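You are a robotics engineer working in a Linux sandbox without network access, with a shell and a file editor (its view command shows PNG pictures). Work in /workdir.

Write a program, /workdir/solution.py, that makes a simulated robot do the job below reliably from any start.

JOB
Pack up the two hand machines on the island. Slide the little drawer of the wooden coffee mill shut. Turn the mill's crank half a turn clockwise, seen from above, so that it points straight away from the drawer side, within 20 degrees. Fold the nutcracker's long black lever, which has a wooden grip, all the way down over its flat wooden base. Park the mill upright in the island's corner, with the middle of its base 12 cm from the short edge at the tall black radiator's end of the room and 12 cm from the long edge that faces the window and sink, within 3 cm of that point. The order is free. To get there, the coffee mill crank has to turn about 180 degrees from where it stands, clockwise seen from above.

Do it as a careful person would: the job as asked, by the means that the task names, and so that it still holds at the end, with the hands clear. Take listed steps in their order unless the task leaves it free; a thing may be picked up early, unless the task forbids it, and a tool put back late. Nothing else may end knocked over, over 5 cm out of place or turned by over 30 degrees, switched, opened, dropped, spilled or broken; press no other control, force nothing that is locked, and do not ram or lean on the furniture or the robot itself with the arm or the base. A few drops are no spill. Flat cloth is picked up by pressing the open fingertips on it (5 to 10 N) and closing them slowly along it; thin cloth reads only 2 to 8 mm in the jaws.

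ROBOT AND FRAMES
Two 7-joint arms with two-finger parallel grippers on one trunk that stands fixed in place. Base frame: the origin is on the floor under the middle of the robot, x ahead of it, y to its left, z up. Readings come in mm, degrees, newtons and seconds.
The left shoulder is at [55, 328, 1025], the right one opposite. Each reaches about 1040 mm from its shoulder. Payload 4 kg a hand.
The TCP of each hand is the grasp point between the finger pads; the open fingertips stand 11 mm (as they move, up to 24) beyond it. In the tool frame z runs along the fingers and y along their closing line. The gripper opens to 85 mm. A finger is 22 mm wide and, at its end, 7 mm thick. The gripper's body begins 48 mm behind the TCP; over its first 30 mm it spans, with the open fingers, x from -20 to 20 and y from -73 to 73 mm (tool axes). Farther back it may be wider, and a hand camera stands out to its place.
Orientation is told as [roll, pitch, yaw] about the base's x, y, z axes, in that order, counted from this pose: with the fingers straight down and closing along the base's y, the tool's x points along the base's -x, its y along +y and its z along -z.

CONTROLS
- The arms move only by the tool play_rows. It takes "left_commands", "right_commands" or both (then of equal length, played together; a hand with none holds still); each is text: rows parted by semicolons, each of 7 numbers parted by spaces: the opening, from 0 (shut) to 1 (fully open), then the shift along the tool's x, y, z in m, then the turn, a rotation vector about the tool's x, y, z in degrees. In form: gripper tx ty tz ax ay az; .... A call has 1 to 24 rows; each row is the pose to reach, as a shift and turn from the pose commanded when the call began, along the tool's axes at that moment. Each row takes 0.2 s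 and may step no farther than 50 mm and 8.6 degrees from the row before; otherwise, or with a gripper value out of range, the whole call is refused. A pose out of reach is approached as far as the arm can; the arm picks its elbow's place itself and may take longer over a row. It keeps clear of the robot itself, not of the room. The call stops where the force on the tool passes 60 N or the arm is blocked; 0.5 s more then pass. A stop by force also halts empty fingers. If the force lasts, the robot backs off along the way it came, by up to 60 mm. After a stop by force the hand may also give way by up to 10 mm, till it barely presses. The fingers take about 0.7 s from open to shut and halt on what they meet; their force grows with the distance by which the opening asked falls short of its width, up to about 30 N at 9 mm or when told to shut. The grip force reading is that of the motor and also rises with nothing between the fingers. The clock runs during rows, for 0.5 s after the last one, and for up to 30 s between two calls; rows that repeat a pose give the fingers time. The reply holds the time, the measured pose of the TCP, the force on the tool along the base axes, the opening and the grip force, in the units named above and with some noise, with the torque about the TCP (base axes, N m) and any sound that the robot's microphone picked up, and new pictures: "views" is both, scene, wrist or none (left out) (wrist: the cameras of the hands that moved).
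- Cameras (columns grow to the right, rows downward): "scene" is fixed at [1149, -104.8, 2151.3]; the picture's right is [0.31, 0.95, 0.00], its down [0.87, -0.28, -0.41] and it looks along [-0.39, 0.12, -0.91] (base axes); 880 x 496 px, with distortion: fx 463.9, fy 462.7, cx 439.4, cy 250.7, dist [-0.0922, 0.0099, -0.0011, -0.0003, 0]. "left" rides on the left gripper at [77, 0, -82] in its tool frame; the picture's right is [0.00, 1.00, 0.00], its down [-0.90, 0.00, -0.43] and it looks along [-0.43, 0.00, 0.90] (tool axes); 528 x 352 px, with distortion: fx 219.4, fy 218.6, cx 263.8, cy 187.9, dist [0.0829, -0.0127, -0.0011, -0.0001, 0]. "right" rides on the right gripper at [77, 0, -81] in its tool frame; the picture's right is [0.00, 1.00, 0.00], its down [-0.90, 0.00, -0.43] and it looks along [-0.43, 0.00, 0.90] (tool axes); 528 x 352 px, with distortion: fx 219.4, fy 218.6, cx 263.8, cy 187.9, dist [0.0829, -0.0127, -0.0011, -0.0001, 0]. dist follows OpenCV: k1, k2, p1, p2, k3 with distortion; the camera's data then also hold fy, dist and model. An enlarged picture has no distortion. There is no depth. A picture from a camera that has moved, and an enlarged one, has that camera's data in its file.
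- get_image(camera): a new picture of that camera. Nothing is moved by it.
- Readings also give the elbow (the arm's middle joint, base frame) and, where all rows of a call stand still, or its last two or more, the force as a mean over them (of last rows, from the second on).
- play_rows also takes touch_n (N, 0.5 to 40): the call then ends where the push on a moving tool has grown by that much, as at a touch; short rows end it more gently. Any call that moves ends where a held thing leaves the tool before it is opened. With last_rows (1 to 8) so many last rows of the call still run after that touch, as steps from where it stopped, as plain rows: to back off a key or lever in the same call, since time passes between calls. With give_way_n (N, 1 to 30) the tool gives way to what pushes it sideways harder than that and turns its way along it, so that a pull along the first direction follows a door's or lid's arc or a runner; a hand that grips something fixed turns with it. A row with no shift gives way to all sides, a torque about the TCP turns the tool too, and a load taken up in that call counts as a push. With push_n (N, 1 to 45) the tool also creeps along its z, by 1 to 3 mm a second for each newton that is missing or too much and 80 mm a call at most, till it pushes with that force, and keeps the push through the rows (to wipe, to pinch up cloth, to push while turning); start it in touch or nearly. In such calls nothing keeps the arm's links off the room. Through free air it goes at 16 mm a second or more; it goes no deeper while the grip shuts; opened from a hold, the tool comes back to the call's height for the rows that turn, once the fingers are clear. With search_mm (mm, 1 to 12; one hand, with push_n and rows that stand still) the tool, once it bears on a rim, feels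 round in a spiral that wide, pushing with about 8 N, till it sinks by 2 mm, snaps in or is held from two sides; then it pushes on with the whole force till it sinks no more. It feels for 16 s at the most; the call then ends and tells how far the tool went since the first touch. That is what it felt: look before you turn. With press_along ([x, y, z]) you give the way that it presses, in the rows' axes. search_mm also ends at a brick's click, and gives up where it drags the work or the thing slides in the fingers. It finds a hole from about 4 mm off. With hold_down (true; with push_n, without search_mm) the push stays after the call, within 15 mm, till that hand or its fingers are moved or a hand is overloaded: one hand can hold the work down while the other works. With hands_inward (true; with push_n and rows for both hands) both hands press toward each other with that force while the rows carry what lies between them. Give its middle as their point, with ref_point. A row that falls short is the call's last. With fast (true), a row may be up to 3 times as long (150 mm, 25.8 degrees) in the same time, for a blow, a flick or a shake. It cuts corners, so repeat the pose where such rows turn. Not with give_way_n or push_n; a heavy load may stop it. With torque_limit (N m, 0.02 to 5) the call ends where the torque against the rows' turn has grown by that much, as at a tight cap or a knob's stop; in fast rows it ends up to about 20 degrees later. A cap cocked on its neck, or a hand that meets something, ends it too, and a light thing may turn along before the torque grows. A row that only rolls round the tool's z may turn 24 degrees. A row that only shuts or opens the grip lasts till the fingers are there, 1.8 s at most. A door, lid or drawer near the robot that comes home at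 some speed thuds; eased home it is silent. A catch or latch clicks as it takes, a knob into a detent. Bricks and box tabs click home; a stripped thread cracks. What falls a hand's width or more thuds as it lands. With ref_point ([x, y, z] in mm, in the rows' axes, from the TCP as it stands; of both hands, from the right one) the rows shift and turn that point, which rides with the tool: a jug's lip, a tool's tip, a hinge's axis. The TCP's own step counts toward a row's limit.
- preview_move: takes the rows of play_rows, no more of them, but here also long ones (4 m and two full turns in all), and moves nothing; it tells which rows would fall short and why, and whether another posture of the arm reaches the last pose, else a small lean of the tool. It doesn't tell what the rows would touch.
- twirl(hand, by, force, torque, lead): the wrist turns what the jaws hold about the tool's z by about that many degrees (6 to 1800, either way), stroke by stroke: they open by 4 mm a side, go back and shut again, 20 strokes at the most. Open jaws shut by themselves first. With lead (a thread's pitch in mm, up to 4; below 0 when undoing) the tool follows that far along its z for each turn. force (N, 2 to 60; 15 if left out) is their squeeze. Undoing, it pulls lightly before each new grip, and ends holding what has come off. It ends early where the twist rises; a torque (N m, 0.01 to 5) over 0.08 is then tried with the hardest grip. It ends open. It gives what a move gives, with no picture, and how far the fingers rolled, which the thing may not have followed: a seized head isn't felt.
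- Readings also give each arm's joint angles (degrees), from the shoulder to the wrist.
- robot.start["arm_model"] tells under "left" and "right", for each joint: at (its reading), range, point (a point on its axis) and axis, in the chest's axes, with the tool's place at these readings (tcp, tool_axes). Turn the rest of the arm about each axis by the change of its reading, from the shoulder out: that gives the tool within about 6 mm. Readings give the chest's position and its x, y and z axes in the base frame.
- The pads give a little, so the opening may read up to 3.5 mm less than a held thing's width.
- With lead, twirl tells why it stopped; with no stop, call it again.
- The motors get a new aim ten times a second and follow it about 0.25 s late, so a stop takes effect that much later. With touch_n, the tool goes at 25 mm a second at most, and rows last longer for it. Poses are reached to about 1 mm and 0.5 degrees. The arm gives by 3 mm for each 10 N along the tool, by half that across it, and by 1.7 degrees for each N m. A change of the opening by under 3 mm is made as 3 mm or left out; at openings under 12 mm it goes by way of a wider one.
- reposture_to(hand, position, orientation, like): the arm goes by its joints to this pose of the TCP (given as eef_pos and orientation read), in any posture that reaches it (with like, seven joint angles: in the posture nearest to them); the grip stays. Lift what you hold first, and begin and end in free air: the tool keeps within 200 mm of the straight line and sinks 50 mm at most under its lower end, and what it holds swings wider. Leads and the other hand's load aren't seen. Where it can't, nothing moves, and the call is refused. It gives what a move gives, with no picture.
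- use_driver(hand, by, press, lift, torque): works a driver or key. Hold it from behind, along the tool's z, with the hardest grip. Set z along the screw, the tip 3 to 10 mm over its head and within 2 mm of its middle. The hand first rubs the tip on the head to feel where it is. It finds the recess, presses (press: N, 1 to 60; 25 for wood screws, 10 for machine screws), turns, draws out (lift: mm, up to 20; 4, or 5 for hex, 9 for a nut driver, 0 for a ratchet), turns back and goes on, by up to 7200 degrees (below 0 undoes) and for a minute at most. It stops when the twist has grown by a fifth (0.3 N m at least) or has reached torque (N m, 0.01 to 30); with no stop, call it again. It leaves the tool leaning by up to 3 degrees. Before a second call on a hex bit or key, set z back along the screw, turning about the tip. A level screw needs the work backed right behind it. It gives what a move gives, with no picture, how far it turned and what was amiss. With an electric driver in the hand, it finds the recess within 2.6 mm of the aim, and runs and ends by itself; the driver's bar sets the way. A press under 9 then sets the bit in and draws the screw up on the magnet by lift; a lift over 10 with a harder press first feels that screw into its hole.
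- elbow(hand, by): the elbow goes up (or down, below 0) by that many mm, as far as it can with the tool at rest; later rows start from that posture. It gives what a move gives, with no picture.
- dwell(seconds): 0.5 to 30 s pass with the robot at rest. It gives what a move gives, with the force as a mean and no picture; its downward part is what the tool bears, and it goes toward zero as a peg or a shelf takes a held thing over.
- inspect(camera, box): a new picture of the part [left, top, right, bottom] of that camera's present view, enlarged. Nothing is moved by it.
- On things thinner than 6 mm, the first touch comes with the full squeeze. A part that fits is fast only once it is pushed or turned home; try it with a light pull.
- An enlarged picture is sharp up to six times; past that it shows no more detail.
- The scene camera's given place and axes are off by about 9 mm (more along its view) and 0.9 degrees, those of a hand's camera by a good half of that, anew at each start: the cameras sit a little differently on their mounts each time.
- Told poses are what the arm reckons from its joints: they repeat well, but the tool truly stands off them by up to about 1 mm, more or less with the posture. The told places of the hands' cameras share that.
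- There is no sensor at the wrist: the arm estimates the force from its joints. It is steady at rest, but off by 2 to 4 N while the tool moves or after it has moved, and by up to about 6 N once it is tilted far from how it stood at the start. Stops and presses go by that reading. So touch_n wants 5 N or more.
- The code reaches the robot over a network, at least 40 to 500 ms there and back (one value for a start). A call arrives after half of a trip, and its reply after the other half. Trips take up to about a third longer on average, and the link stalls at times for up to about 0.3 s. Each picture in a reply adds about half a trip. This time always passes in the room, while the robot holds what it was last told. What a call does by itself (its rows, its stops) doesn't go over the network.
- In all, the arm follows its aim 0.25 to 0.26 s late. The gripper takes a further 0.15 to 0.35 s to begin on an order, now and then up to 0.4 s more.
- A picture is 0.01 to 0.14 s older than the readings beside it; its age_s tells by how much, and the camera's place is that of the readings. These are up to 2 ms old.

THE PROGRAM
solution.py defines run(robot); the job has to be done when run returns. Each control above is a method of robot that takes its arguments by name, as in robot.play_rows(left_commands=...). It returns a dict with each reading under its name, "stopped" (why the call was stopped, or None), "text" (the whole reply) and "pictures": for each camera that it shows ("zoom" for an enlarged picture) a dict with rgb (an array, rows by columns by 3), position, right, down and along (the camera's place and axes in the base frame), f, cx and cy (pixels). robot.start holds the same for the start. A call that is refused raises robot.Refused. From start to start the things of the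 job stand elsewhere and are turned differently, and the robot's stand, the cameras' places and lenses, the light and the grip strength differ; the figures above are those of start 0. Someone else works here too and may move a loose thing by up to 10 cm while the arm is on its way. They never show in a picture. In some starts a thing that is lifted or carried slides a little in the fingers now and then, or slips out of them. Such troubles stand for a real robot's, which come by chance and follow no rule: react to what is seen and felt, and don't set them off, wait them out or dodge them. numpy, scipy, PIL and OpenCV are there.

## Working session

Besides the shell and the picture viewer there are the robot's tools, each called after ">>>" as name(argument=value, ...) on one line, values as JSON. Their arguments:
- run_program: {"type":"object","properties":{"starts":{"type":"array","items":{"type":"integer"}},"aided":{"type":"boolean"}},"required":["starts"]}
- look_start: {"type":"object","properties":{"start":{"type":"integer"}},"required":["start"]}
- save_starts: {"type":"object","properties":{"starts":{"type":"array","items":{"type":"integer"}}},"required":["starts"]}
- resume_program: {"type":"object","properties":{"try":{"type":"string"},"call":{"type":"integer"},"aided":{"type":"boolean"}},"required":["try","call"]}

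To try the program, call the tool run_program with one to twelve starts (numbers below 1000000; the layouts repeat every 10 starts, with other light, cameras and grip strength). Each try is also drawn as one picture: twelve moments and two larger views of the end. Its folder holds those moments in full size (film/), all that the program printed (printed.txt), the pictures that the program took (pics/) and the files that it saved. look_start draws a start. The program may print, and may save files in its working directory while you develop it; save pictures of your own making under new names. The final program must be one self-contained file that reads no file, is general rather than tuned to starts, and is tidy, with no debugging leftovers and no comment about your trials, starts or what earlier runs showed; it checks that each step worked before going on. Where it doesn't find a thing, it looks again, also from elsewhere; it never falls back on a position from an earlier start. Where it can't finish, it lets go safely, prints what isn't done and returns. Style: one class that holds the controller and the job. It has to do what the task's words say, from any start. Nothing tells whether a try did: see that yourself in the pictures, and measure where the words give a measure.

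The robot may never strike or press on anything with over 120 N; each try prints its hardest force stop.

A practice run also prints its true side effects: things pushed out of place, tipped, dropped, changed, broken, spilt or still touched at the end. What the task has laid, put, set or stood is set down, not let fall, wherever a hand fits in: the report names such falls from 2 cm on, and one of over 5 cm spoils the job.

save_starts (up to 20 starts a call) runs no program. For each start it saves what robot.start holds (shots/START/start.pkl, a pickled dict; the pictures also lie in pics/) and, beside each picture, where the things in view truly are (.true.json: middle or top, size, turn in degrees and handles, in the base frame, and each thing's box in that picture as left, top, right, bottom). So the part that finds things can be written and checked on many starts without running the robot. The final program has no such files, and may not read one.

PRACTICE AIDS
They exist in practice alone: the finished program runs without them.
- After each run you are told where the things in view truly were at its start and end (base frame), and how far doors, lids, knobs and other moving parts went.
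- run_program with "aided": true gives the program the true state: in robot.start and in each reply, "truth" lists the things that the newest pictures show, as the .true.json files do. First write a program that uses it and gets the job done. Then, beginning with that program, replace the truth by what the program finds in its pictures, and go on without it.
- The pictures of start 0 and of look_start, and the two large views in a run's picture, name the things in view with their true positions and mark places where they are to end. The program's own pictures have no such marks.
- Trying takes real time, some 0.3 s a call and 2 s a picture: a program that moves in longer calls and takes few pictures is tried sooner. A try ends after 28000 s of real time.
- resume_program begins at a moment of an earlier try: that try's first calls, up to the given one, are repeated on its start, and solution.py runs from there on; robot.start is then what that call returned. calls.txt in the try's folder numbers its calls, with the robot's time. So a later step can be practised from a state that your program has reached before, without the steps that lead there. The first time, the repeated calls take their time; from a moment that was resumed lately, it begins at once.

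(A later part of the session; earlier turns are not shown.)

>>> run_program(starts=[130,131,132,133,134,135,136,137,138,139])

```text
start 130: the program ran to its end; ended at 396 s after 154 calls; force stops 0; side effects: none; picture: runs/033_start130/film.png
truly, at the start (base frame, mm): coffee mill drawer middle [499.0, -16.0, 945.0], slid to 50.0 (shut 0.0, open 70.0); coffee mill crank middle [507.0, -28.0, 1098.0], turned to 90.0 degrees (shut 0.0, open 360.0); nutcracker lever middle [884.0, 49.0, 1112.0], turned to 74.9 degrees (shut 75.0, open 0.0); coffee mill middle [540.0, -78.0, 985.0], turned -146.0 degrees; island far end top [850.0, 20.0, 910.0], turned -180.0 degrees; front right hob knob middle [497.0, 535.0, 928.0], turned to 0.0 degrees (shut 0.0, open 150.0); rear right hob knob middle [497.0, 605.0, 928.0], turned to 0.0 degrees (shut 0.0, open 150.0); front right burner cap middle [640.0, 525.0, 941.0], turned 180.0 degrees; front left hob knob middle [497.0, 675.0, 928.0], turned to 0.0 degrees (shut 0.0, open 150.0)
truly, at the end (base frame, mm): coffee mill drawer middle [497.0, -200.0, 945.0], slid to 0.0 (shut 0.0, open 70.0); coffee mill crank middle [542.0, -271.0, 1098.0], turned to 272.8 degrees (shut 0.0, open 360.0); nutcracker lever middle [773.0, 49.0, 967.0], turned to -0.0 degrees (shut 75.0, open 0.0); coffee mill middle [510.0, -220.0, 985.0], turned -146.0 degrees; island far end top [850.0, 20.0, 910.0], turned -180.0 degrees
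truly, parts that move: coffee mill drawer slides from 0 (shut) to 70 (open) mm: 50 at the start, -0 to 50 on the way, 0 at the end; coffee mill crank turns from 0 (shut) to 360 (open) degrees: 90 at the start, 89.7 to 272.8 on the way, 272.8 at the end; nutcracker lever turns from 75 (shut) to 0 (open) degrees: 74.9 at the start, -0 to 74.9 on the way, -0 at the end; front right hob knob turns from 0 (shut) to 150 (open) degrees: 0 at the start, 0 to 0 on the way, 0 at the end; rear right hob knob turns from 0 (shut) to 150 (open) degrees: 0 at the start, 0 to 0 on the way, 0 at the end; front left hob knob turns from 0 (shut) to 150 (open) degrees: 0 at the start, 0 to 0 on the way, 0 at the end
Both machines are packed up.

start 131: the program ran to its end; ended at 392 s after 156 calls; force stops 0; side effects: none; picture: runs/033_start131/film.png
truly, at the start (base frame, mm): coffee mill drawer middle [643.0, -282.0, 945.0], slid to 50.0 (shut 0.0, open 70.0); coffee mill crank middle [641.0, -268.0, 1098.0], turned to 90.0 degrees (shut 0.0, open 360.0); nutcracker lever middle [808.0, 140.0, 1112.0], turned to 74.9 degrees (shut 75.0, open 0.0); coffee mill middle [636.0, -208.0, 985.0], turned 5.0 degrees; island far end top [900.0, 20.0, 910.0], turned -180.0 degrees; front right hob knob middle [547.0, 535.0, 928.0], turned to 0.0 degrees (shut 0.0, open 150.0); rear right hob knob middle [547.0, 605.0, 928.0], turned to 0.0 degrees (shut 0.0, open 150.0); front right burner cap middle [690.0, 525.0, 941.0], turned 180.0 degrees; front left hob knob middle [547.0, 675.0, 928.0], turned to 0.0 degrees (shut 0.0, open 150.0)
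truly, at the end (base frame, mm): coffee mill drawer middle [568.0, -236.0, 945.0], slid to 0.0 (shut 0.0, open 70.0); coffee mill crank middle [540.0, -157.0, 1098.0], turned to 265.3 degrees (shut 0.0, open 360.0); nutcracker lever middle [698.0, 140.0, 967.0], turned to -0.0 degrees (shut 75.0, open 0.0); coffee mill middle [561.0, -213.0, 985.0], turned 16.0 degrees; island far end top [900.0, 20.0, 910.0], turned -180.0 degrees
truly, parts that move: coffee mill drawer slides from 0 (shut) to 70 (open) mm: 50 at the start, -0 to 50 on the way, 0 at the end; coffee mill crank turns from 0 (shut) to 360 (open) degrees: 90 at the start, 89.8 to 265.3 on the way, 265.3 at the end; nutcracker lever turns from 75 (shut) to 0 (open) degrees: 74.9 at the start, 0 to 75 on the way, -0 at the end; front right hob knob turns from 0 (shut) to 150 (open) degrees: 0 at the start, 0 to 0 on the way, 0 at the end; rear right hob knob turns from 0 (shut) to 150 (open) degrees: 0 at the start, 0 to 0 on the way, 0 at the end; front left hob knob turns from 0 (shut) to 150 (open) degrees: 0 at the start, 0 to 0 on the way, 0 at the end
Both machines are packed up.

start 132: the program ran to its end; ended at 376 s after 161 calls; force stops 0; side effects: none; picture: runs/033_start132/film.png
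truly, at the start (base frame, mm): coffee mill drawer middle [666.0, -303.0, 945.0], slid to 50.0 (shut 0.0, open 70.0); coffee mill crank middle [677.0, -293.0, 1098.0], turned to 90.0 degrees (shut 0.0, open 360.0); nutcracker lever middle [884.0, 195.0, 1112.0], turned to 74.9 degrees (shut 75.0, open 0.0); coffee mill middle [719.0, -250.0, 985.0], turned -45.0 degrees; island far end top [850.0, 20.0, 910.0], turned -180.0 degrees; front right hob knob middle [497.0, 535.0, 928.0], turned to 0.0 degrees (shut 0.0, open 150.0); rear right hob knob middle [497.0, 605.0, 928.0], turned to 0.0 degrees (shut 0.0, open 150.0); front right burner cap middle [640.0, 525.0, 941.0], turned 180.0 degrees; front left hob knob middle [497.0, 675.0, 928.0], turned to 0.0 degrees (shut 0.0, open 150.0)
truly, at the end (base frame, mm): coffee mill drawer middle [500.0, -237.0, 945.0], slid to 0.0 (shut 0.0, open 70.0); coffee mill crank middle [557.0, -174.0, 1098.0], turned to 273.4 degrees (shut 0.0, open 360.0); nutcracker lever middle [775.0, 194.0, 967.0], turned to -0.0 degrees (shut 75.0, open 0.0); coffee mill middle [516.0, -218.0, 985.0], turned -40.0 degrees; island far end top [850.0, 20.0, 910.0], turned -180.0 degrees
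truly, parts that move: coffee mill drawer slides from 0 (shut) to 70 (open) mm: 50 at the start, -0 to 50 on the way, 0 at the end; coffee mill crank turns from 0 (shut) to 360 (open) degrees: 90 at the start, 89.8 to 273.4 on the way, 273.4 at the end; nutcracker lever turns from 75 (shut) to 0 (open) degrees: 74.9 at the start, -0 to 74.9 on the way, -0 at the end; front right hob knob turns from 0 (shut) to 150 (open) degrees: 0 at the start, 0 to 0 on the way, 0 at the end; rear right hob knob turns from 0 (shut) to 150 (open) degrees: 0 at the start, 0 to 0 on the way, 0 at the end; front left hob knob turns from 0 (shut) to 150 (open) degrees: 0 at the start, 0 to 0 on the way, 0 at the end
Both machines are packed up.

start 133: the program ran to its end; ended at 367 s after 155 calls; force stops 0; side effects: none; picture: runs/033_start133/film.png
truly, at the start (base frame, mm): coffee mill drawer middle [497.0, -785.0, 945.0], slid to 50.0 (shut 0.0, open 70.0); coffee mill crank middle [494.0, -770.0, 1098.0], turned to 90.0 degrees (shut 0.0, open 360.0); nutcracker lever middle [675.0, -477.0, 1112.0], turned to 74.9 degrees (shut 75.0, open 0.0); coffee mill middle [484.0, -711.0, 985.0], turned 10.0 degrees; island far end top [651.0, -622.0, 910.0], turned 135.0 degrees
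truly, at the end (base frame, mm): coffee mill drawer middle [248.0, -569.0, 945.0], slid to 0.0 (shut 0.0, open 70.0); coffee mill crank middle [240.0, -485.0, 1098.0], turned to 268.2 degrees (shut 0.0, open 360.0); nutcracker lever middle [596.0, -399.0, 967.0], turned to -0.0 degrees (shut 75.0, open 0.0); coffee mill middle [246.0, -545.0, 985.0], turned 4.0 degrees; island far end top [651.0, -622.0, 910.0], turned 135.0 degrees
truly, parts that move: coffee mill drawer slides from 0 (shut) to 70 (open) mm: 50 at the start, -0 to 50 on the way, 0 at the end; coffee mill crank turns from 0 (shut) to 360 (open) degrees: 90 at the start, 89.8 to 268.2 on the way, 268.2 at the end; nutcracker lever turns from 75 (shut) to 0 (open) degrees: 74.9 at the start, 0 to 74.9 on the way, -0 at the end; front right hob knob turns from 0 (shut) to 150 (open) degrees: 0 at the start, 0 to 0 on the way, 0 at the end
Both machines are packed up.

start 134: the program ran to its end; ended at 387 s after 161 calls; force stops 0; side effects: none; picture: runs/033_start134/film.png
truly, at the start (base frame, mm): coffee mill drawer middle [564.0, -156.0, 945.0], slid to 50.0 (shut 0.0, open 70.0); coffee mill crank middle [572.0, -143.0, 1098.0], turned to 90.0 degrees (shut 0.0, open 360.0); nutcracker lever middle [733.0, 90.0, 1112.0], turned to 74.9 degrees (shut 75.0, open 0.0); coffee mill middle [601.0, -91.0, 985.0], turned -29.0 degrees; island far end top [850.0, -30.0, 910.0], turned -180.0 degrees; front right hob knob middle [497.0, 485.0, 928.0], turned to 0.0 degrees (shut 0.0, open 150.0); rear right hob knob middle [497.0, 555.0, 928.0], turned to 0.0 degrees (shut 0.0, open 150.0); front right burner cap middle [640.0, 475.0, 941.0], turned 180.0 degrees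; front left hob knob middle [497.0, 625.0, 928.0], turned to 0.0 degrees (shut 0.0, open 150.0); bench nutcracker middle [644.0, 90.0, 947.0], turned -180.0 degrees; rear left hob knob middle [497.0, 695.0, 928.0], turned to 0.0 degrees (shut 0.0, open 150.0); right pan support middle [740.0, 475.0, 942.0], turned -90.0 degrees
truly, at the end (base frame, mm): coffee mill drawer middle [497.0, -283.0, 945.0], slid to 0.0 (shut 0.0, open 70.0); coffee mill crank middle [558.0, -224.0, 1098.0], turned to 272.8 degrees (shut 0.0, open 360.0); nutcracker lever middle [624.0, 90.0, 967.0], turned to -0.0 degrees (shut 75.0, open 0.0); coffee mill middle [515.0, -265.0, 985.0], turned -44.0 degrees; island far end top [850.0, -30.0, 910.0], turned -180.0 degrees; front right hob knob middle [497.0, 485.0, 928.0], turned to 0.0 degrees (shut 0.0, open 150.0)
truly, parts that move: coffee mill drawer slides from 0 (shut) to 70 (open) mm: 50 at the start, -0 to 50 on the way, 0 at the end; coffee mill crank turns from 0 (shut) to 360 (open) degrees: 90 at the start, 90 to 272.8 on the way, 272.8 at the end; nutcracker lever turns from 75 (shut) to 0 (open) degrees: 74.9 at the start, 0 to 75 on the way, -0 at the end; front right hob knob turns from 0 (shut) to 150 (open) degrees: 0 at the start, 0 to 0 on the way, 0 at the end; rear right hob knob turns from 0 (shut) to 150 (open) degrees: 0 at the start, 0 to 0 on the way, 0 at the end; front left hob knob turns from 0 (shut) to 150 (open) degrees: 0 at the start, 0 to 0 on the way, 0 at the end; rear left hob knob turns from 0 (shut) to 150 (open) degrees: 0 at the start, 0 to 0 on the way, 0 at the end
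Both machines are packed up.

start 135: the program ran to its end; ended at 390 s after 155 calls; force stops 0; side effects: none; picture: runs/033_start135/film.png
truly, at the start (base frame, mm): coffee mill drawer middle [638.0, -188.0, 945.0], slid to 50.0 (shut 0.0, open 70.0); coffee mill crank middle [627.0, -198.0, 1098.0], turned to 90.0 degrees (shut 0.0, open 360.0); nutcracker lever middle [739.0, 140.0, 1112.0], turned to 74.9 degrees (shut 75.0, open 0.0); coffee mill middle [585.0, -241.0, 985.0], turned 135.0 degrees; island far end top [850.0, 20.0, 910.0], turned -180.0 degrees; front right hob knob middle [497.0, 535.0, 928.0], turned to 0.0 degrees (shut 0.0, open 150.0); rear right hob knob middle [497.0, 605.0, 928.0], turned to 0.0 degrees (shut 0.0, open 150.0); front right burner cap middle [640.0, 525.0, 941.0], turned 180.0 degrees; bench nutcracker middle [650.0, 140.0, 947.0], turned -180.0 degrees; front left hob knob middle [497.0, 675.0, 928.0], turned to 0.0 degrees (shut 0.0, open 150.0)
truly, at the end (base frame, mm): coffee mill drawer middle [527.0, -204.0, 945.0], slid to 0.0 (shut 0.0, open 70.0); coffee mill crank middle [466.0, -263.0, 1098.0], turned to 272.8 degrees (shut 0.0, open 360.0); nutcracker lever middle [629.0, 140.0, 967.0], turned to -0.0 degrees (shut 75.0, open 0.0); coffee mill middle [510.0, -222.0, 985.0], turned 136.0 degrees; island far end top [850.0, 20.0, 910.0], turned -180.0 degrees
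truly, parts that move: coffee mill drawer slides from 0 (shut) to 70 (open) mm: 50 at the start, -0 to 50 on the way, 0 at the end; coffee mill crank turns from 0 (shut) to 360 (open) degrees: 90 at the start, 89.2 to 272.8 on the way, 272.8 at the end; nutcracker lever turns from 75 (shut) to 0 (open) degrees: 74.9 at the start, 0 to 75 on the way, -0 at the end; front right hob knob turns from 0 (shut) to 150 (open) degrees: 0 at the start, 0 to 0 on the way, 0 at the end; rear right hob knob turns from 0 (shut) to 150 (open) degrees: 0 at the start, 0 to 0 on the way, 0 at the end; front left hob knob turns from 0 (shut) to 150 (open) degrees: 0 at the start, 0 to 0 on the way, 0 at the end
Both machines are packed up.

start 136: the program ran to its end; ended at 432 s after 151 calls; force stops 0; side effects: none; picture: runs/033_start136/film.png
truly, at the start (base frame, mm): coffee mill drawer middle [486.0, -16.0, 945.0], slid to 50.0 (shut 0.0, open 70.0); coffee mill crank middle [499.0, -9.0, 1098.0], turned to 90.0 degrees (shut 0.0, open 360.0); nutcracker lever middle [840.0, 2.0, 1112.0], turned to 74.9 degrees (shut 75.0, open 0.0); coffee mill middle [552.0, 19.0, 985.0], turned -62.0 degrees; island far end top [720.0, 150.0, 910.0], turned 90.0 degrees
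truly, at the end (base frame, mm): coffee mill drawer middle [467.0, 467.0, 945.0], slid to 0.0 (shut 0.0, open 70.0); coffee mill crank middle [515.0, 536.0, 1098.0], turned to 272.9 degrees (shut 0.0, open 360.0); nutcracker lever middle [840.0, 112.0, 967.0], turned to -0.0 degrees (shut 75.0, open 0.0); coffee mill middle [480.0, 488.0, 985.0], turned -33.0 degrees; island far end top [720.0, 150.0, 910.0], turned 90.0 degrees
truly, parts that move: coffee mill drawer slides from 0 (shut) to 70 (open) mm: 50 at the start, -0 to 50 on the way, 0 at the end; coffee mill crank turns from 0 (shut) to 360 (open) degrees: 90 at the start, 89.6 to 272.9 on the way, 272.9 at the end; nutcracker lever turns from 75 (shut) to 0 (open) degrees: 74.9 at the start, -0 to 74.9 on the way, -0 at the end
Both machines are packed up.

start 137: the program ran to its end; ended at 379 s after 163 calls; force stops 0; side effects: none; picture: runs/033_start137/film.png
truly, at the start (base frame, mm): coffee mill drawer middle [765.0, -14.0, 945.0], slid to 50.0 (shut 0.0, open 70.0); coffee mill crank middle [773.0, -26.0, 1098.0], turned to 90.0 degrees (shut 0.0, open 360.0); nutcracker lever middle [884.0, 106.0, 1112.0], turned to 74.9 degrees (shut 75.0, open 0.0); coffee mill middle [808.0, -75.0, 985.0], turned -145.0 degrees; island far end top [850.0, 20.0, 910.0], turned -180.0 degrees; front right hob knob middle [497.0, 535.0, 928.0], turned to 0.0 degrees (shut 0.0, open 150.0); rear right hob knob middle [497.0, 605.0, 928.0], turned to 0.0 degrees (shut 0.0, open 150.0); front right burner cap middle [640.0, 525.0, 941.0], turned 180.0 degrees; front left hob knob middle [497.0, 675.0, 928.0], turned to 0.0 degrees (shut 0.0, open 150.0)
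truly, at the end (base frame, mm): coffee mill drawer middle [494.0, -215.0, 945.0], slid to 0.0 (shut 0.0, open 70.0); coffee mill crank middle [557.0, -271.0, 1098.0], turned to 272.8 degrees (shut 0.0, open 360.0); nutcracker lever middle [775.0, 106.0, 967.0], turned to -0.0 degrees (shut 75.0, open 0.0); coffee mill middle [513.0, -231.0, 985.0], turned -130.0 degrees; island far end top [850.0, 20.0, 910.0], turned -180.0 degrees
truly, parts that move: coffee mill drawer slides from 0 (shut) to 70 (open) mm: 50 at the start, -0 to 50 on the way, 0 at the end; coffee mill crank turns from 0 (shut) to 360 (open) degrees: 90 at the start, 88.8 to 272.9 on the way, 272.8 at the end; nutcracker lever turns from 75 (shut) to 0 (open) degrees: 74.9 at the start, -0 to 75 on the way, -0 at the end; front right hob knob turns from 0 (shut) to 150 (open) degrees: 0 at the start, 0 to 0 on the way, 0 at the end; rear right hob knob turns from 0 (shut) to 150 (open) degrees: 0 at the start, 0 to 0 on the way, 0 at the end; front left hob knob turns from 0 (shut) to 150 (open) degrees: 0 at the start, 0 to 0 on the way, 0 at the end
Both machines are packed up.

start 138: the program ran to its end; ended at 602 s after 209 calls; force stops 0; side effects: none; picture: runs/033_start138/film.png
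truly, at the start (base frame, mm): coffee mill drawer middle [578.0, -155.0, 945.0], slid to 50.0 (shut 0.0, open 70.0); coffee mill crank middle [573.0, -141.0, 1098.0], turned to 90.0 degrees (shut 0.0, open 360.0); nutcracker lever middle [823.0, -294.0, 1112.0], turned to 74.9 degrees (shut 75.0, open 0.0); coffee mill middle [555.0, -84.0, 985.0], turned 18.0 degrees; island far end top [898.0, -49.0, 910.0], turned 45.0 degrees
truly, at the end (base frame, mm): coffee mill drawer middle [975.0, 341.0, 945.0], slid to 0.0 (shut 0.0, open 70.0); coffee mill crank middle [958.0, 424.0, 1098.0], turned to 271.3 degrees (shut 0.0, open 360.0); nutcracker lever middle [901.0, -216.0, 967.0], turned to -0.0 degrees (shut 75.0, open 0.0); coffee mill middle [970.0, 365.0, 985.0], turned 12.0 degrees; island far end top [898.0, -49.0, 910.0], turned 45.0 degrees
truly, parts that move: coffee mill drawer slides from 0 (shut) to 70 (open) mm: 50 at the start, -0 to 50 on the way, 0 at the end; coffee mill crank turns from 0 (shut) to 360 (open) degrees: 90 at the start, 88.7 to 271.3 on the way, 271.3 at the end; nutcracker lever turns from 75 (shut) to 0 (open) degrees: 74.9 at the start, -0 to 74.9 on the way, -0 at the end
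Both machines are packed up.

start 139: the program ran to its end; ended at 390 s after 150 calls; force stops 0; side effects: none; picture: runs/033_start139/film.png
truly, at the start (base frame, mm): coffee mill drawer middle [471.0, 198.0, 945.0], slid to 50.0 (shut 0.0, open 70.0); coffee mill crank middle [478.0, 185.0, 1098.0], turned to 90.0 degrees (shut 0.0, open 360.0); nutcracker lever middle [840.0, 113.0, 1112.0], turned to 74.9 degrees (shut 75.0, open 0.0); coffee mill middle [504.0, 131.0, 985.0], turned -154.0 degrees; island far end top [720.0, 250.0, 910.0], turned 90.0 degrees
truly, at the end (base frame, mm): coffee mill drawer middle [460.0, 597.0, 945.0], slid to 0.0 (shut 0.0, open 70.0); coffee mill crank middle [538.0, 565.0, 1098.0], turned to 273.8 degrees (shut 0.0, open 360.0); nutcracker lever middle [840.0, 222.0, 967.0], turned to -0.0 degrees (shut 75.0, open 0.0); coffee mill middle [483.0, 589.0, 985.0], turned -109.0 degrees; island far end top [720.0, 250.0, 910.0], turned 90.0 degrees
truly, parts that move: coffee mill drawer slides from 0 (shut) to 70 (open) mm: 50 at the start, -0 to 50 on the way, 0 at the end; coffee mill crank turns from 0 (shut) to 360 (open) degrees: 90 at the start, 90 to 273.8 on the way, 273.8 at the end; nutcracker lever turns from 75 (shut) to 0 (open) degrees: 74.9 at the start, -0 to 75 on the way, -0 at the end
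Both machines are packed up.
```

View /workdir/runs/033_start130/film.png

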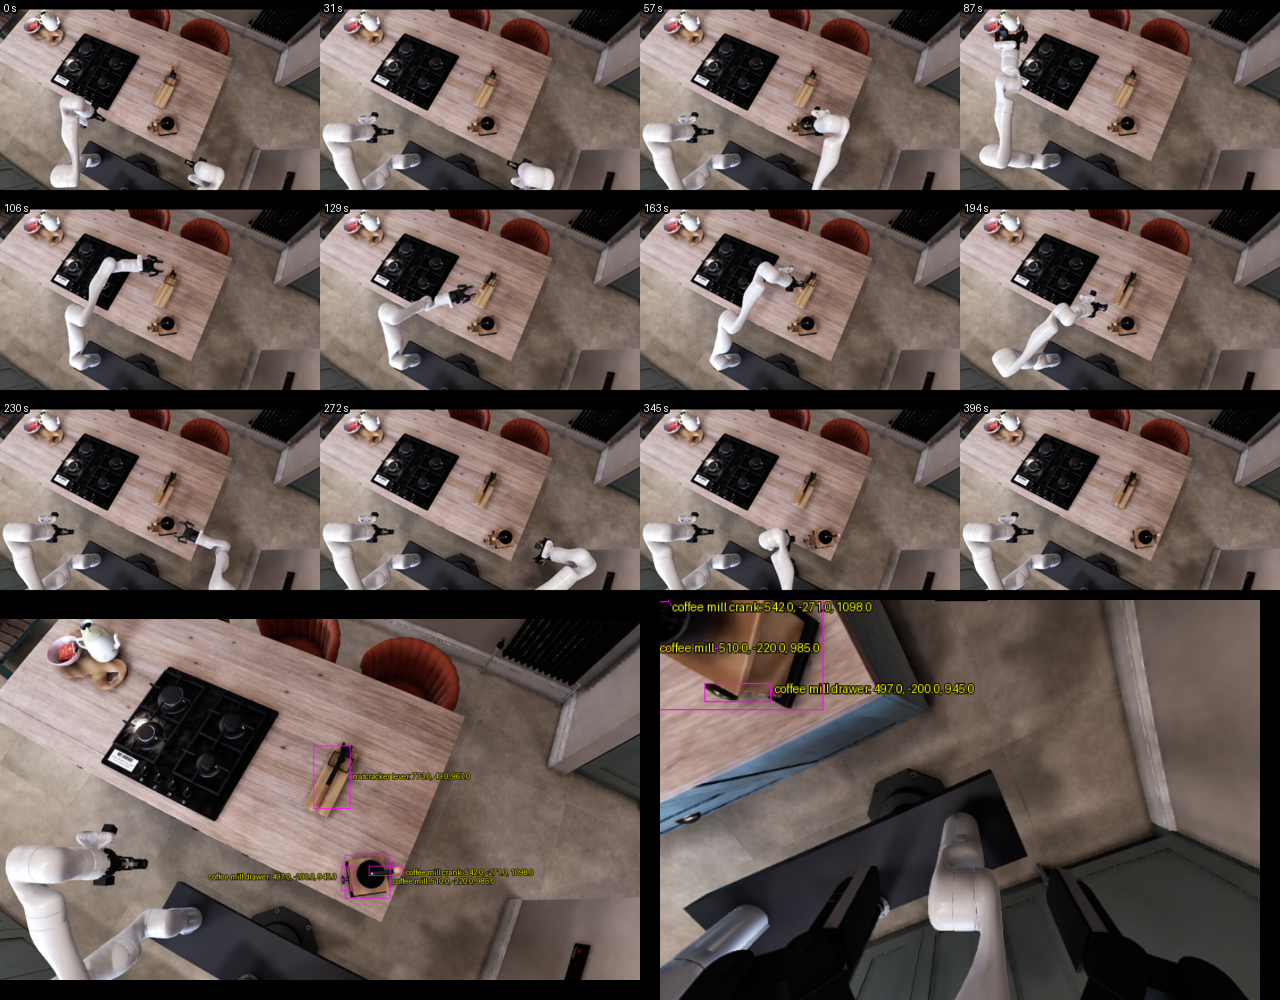

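View /workdir/start0/pics/000_scene.png

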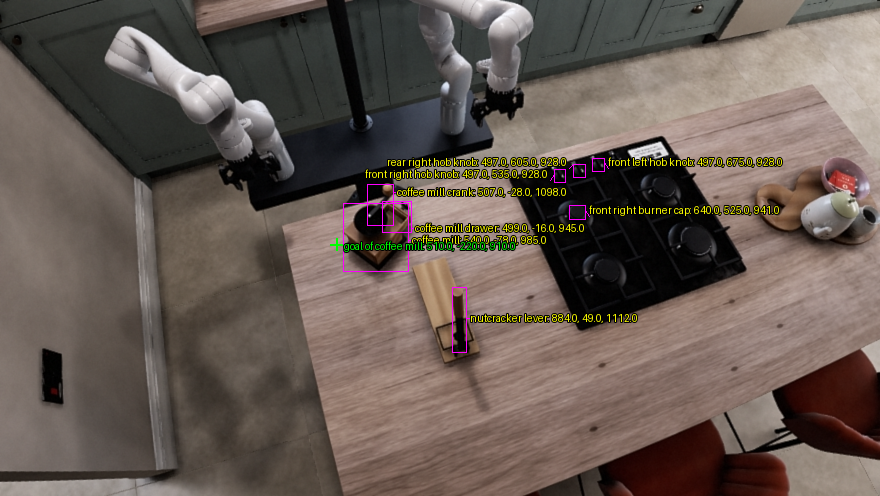

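```bash
cd /workdir; cmp solution.py runs/033_start139/solution.py && echo "same as tested"; python - <<'EOF'
import numpy as np
R={130:((850,20),-180,(510,-220)),131:((900,20),-180,(561,-213)),132:((850,20),-180,(516,-218)),133:((651,-622),135,(246,-545)),134:((850,-30),-180,(515,-265)),135:((850,20),-180,(510,-222)),136:((720,150),90,(480,488)),137:((850,20),-180,(513,-231)),138:((898,-49),45,(970,365)),139:((720,250),90,(483,589))}
for s,(t,y,m) in R.items():
    a=np.radians(y); g=np.array(t)+np.array([[np.cos(a),-np.sin(a)],[np.sin(a),np.cos(a)]])@[340,240]; print(s,g.round(),round(float(np.linalg.norm(g-m)),1))
EOF
```

```text
same as tested
130 [ 510. -220.] 0.0
131 [ 560. -220.] 7.1
132 [ 510. -220.] 6.3
133 [ 241. -551.] 8.1
134 [ 510. -270.] 7.1
135 [ 510. -220.] 2.0
136 [480. 490.] 2.0
137 [ 510. -220.] 11.4
138 [969. 361.] 4.1
139 [480. 590.] 3.2
```

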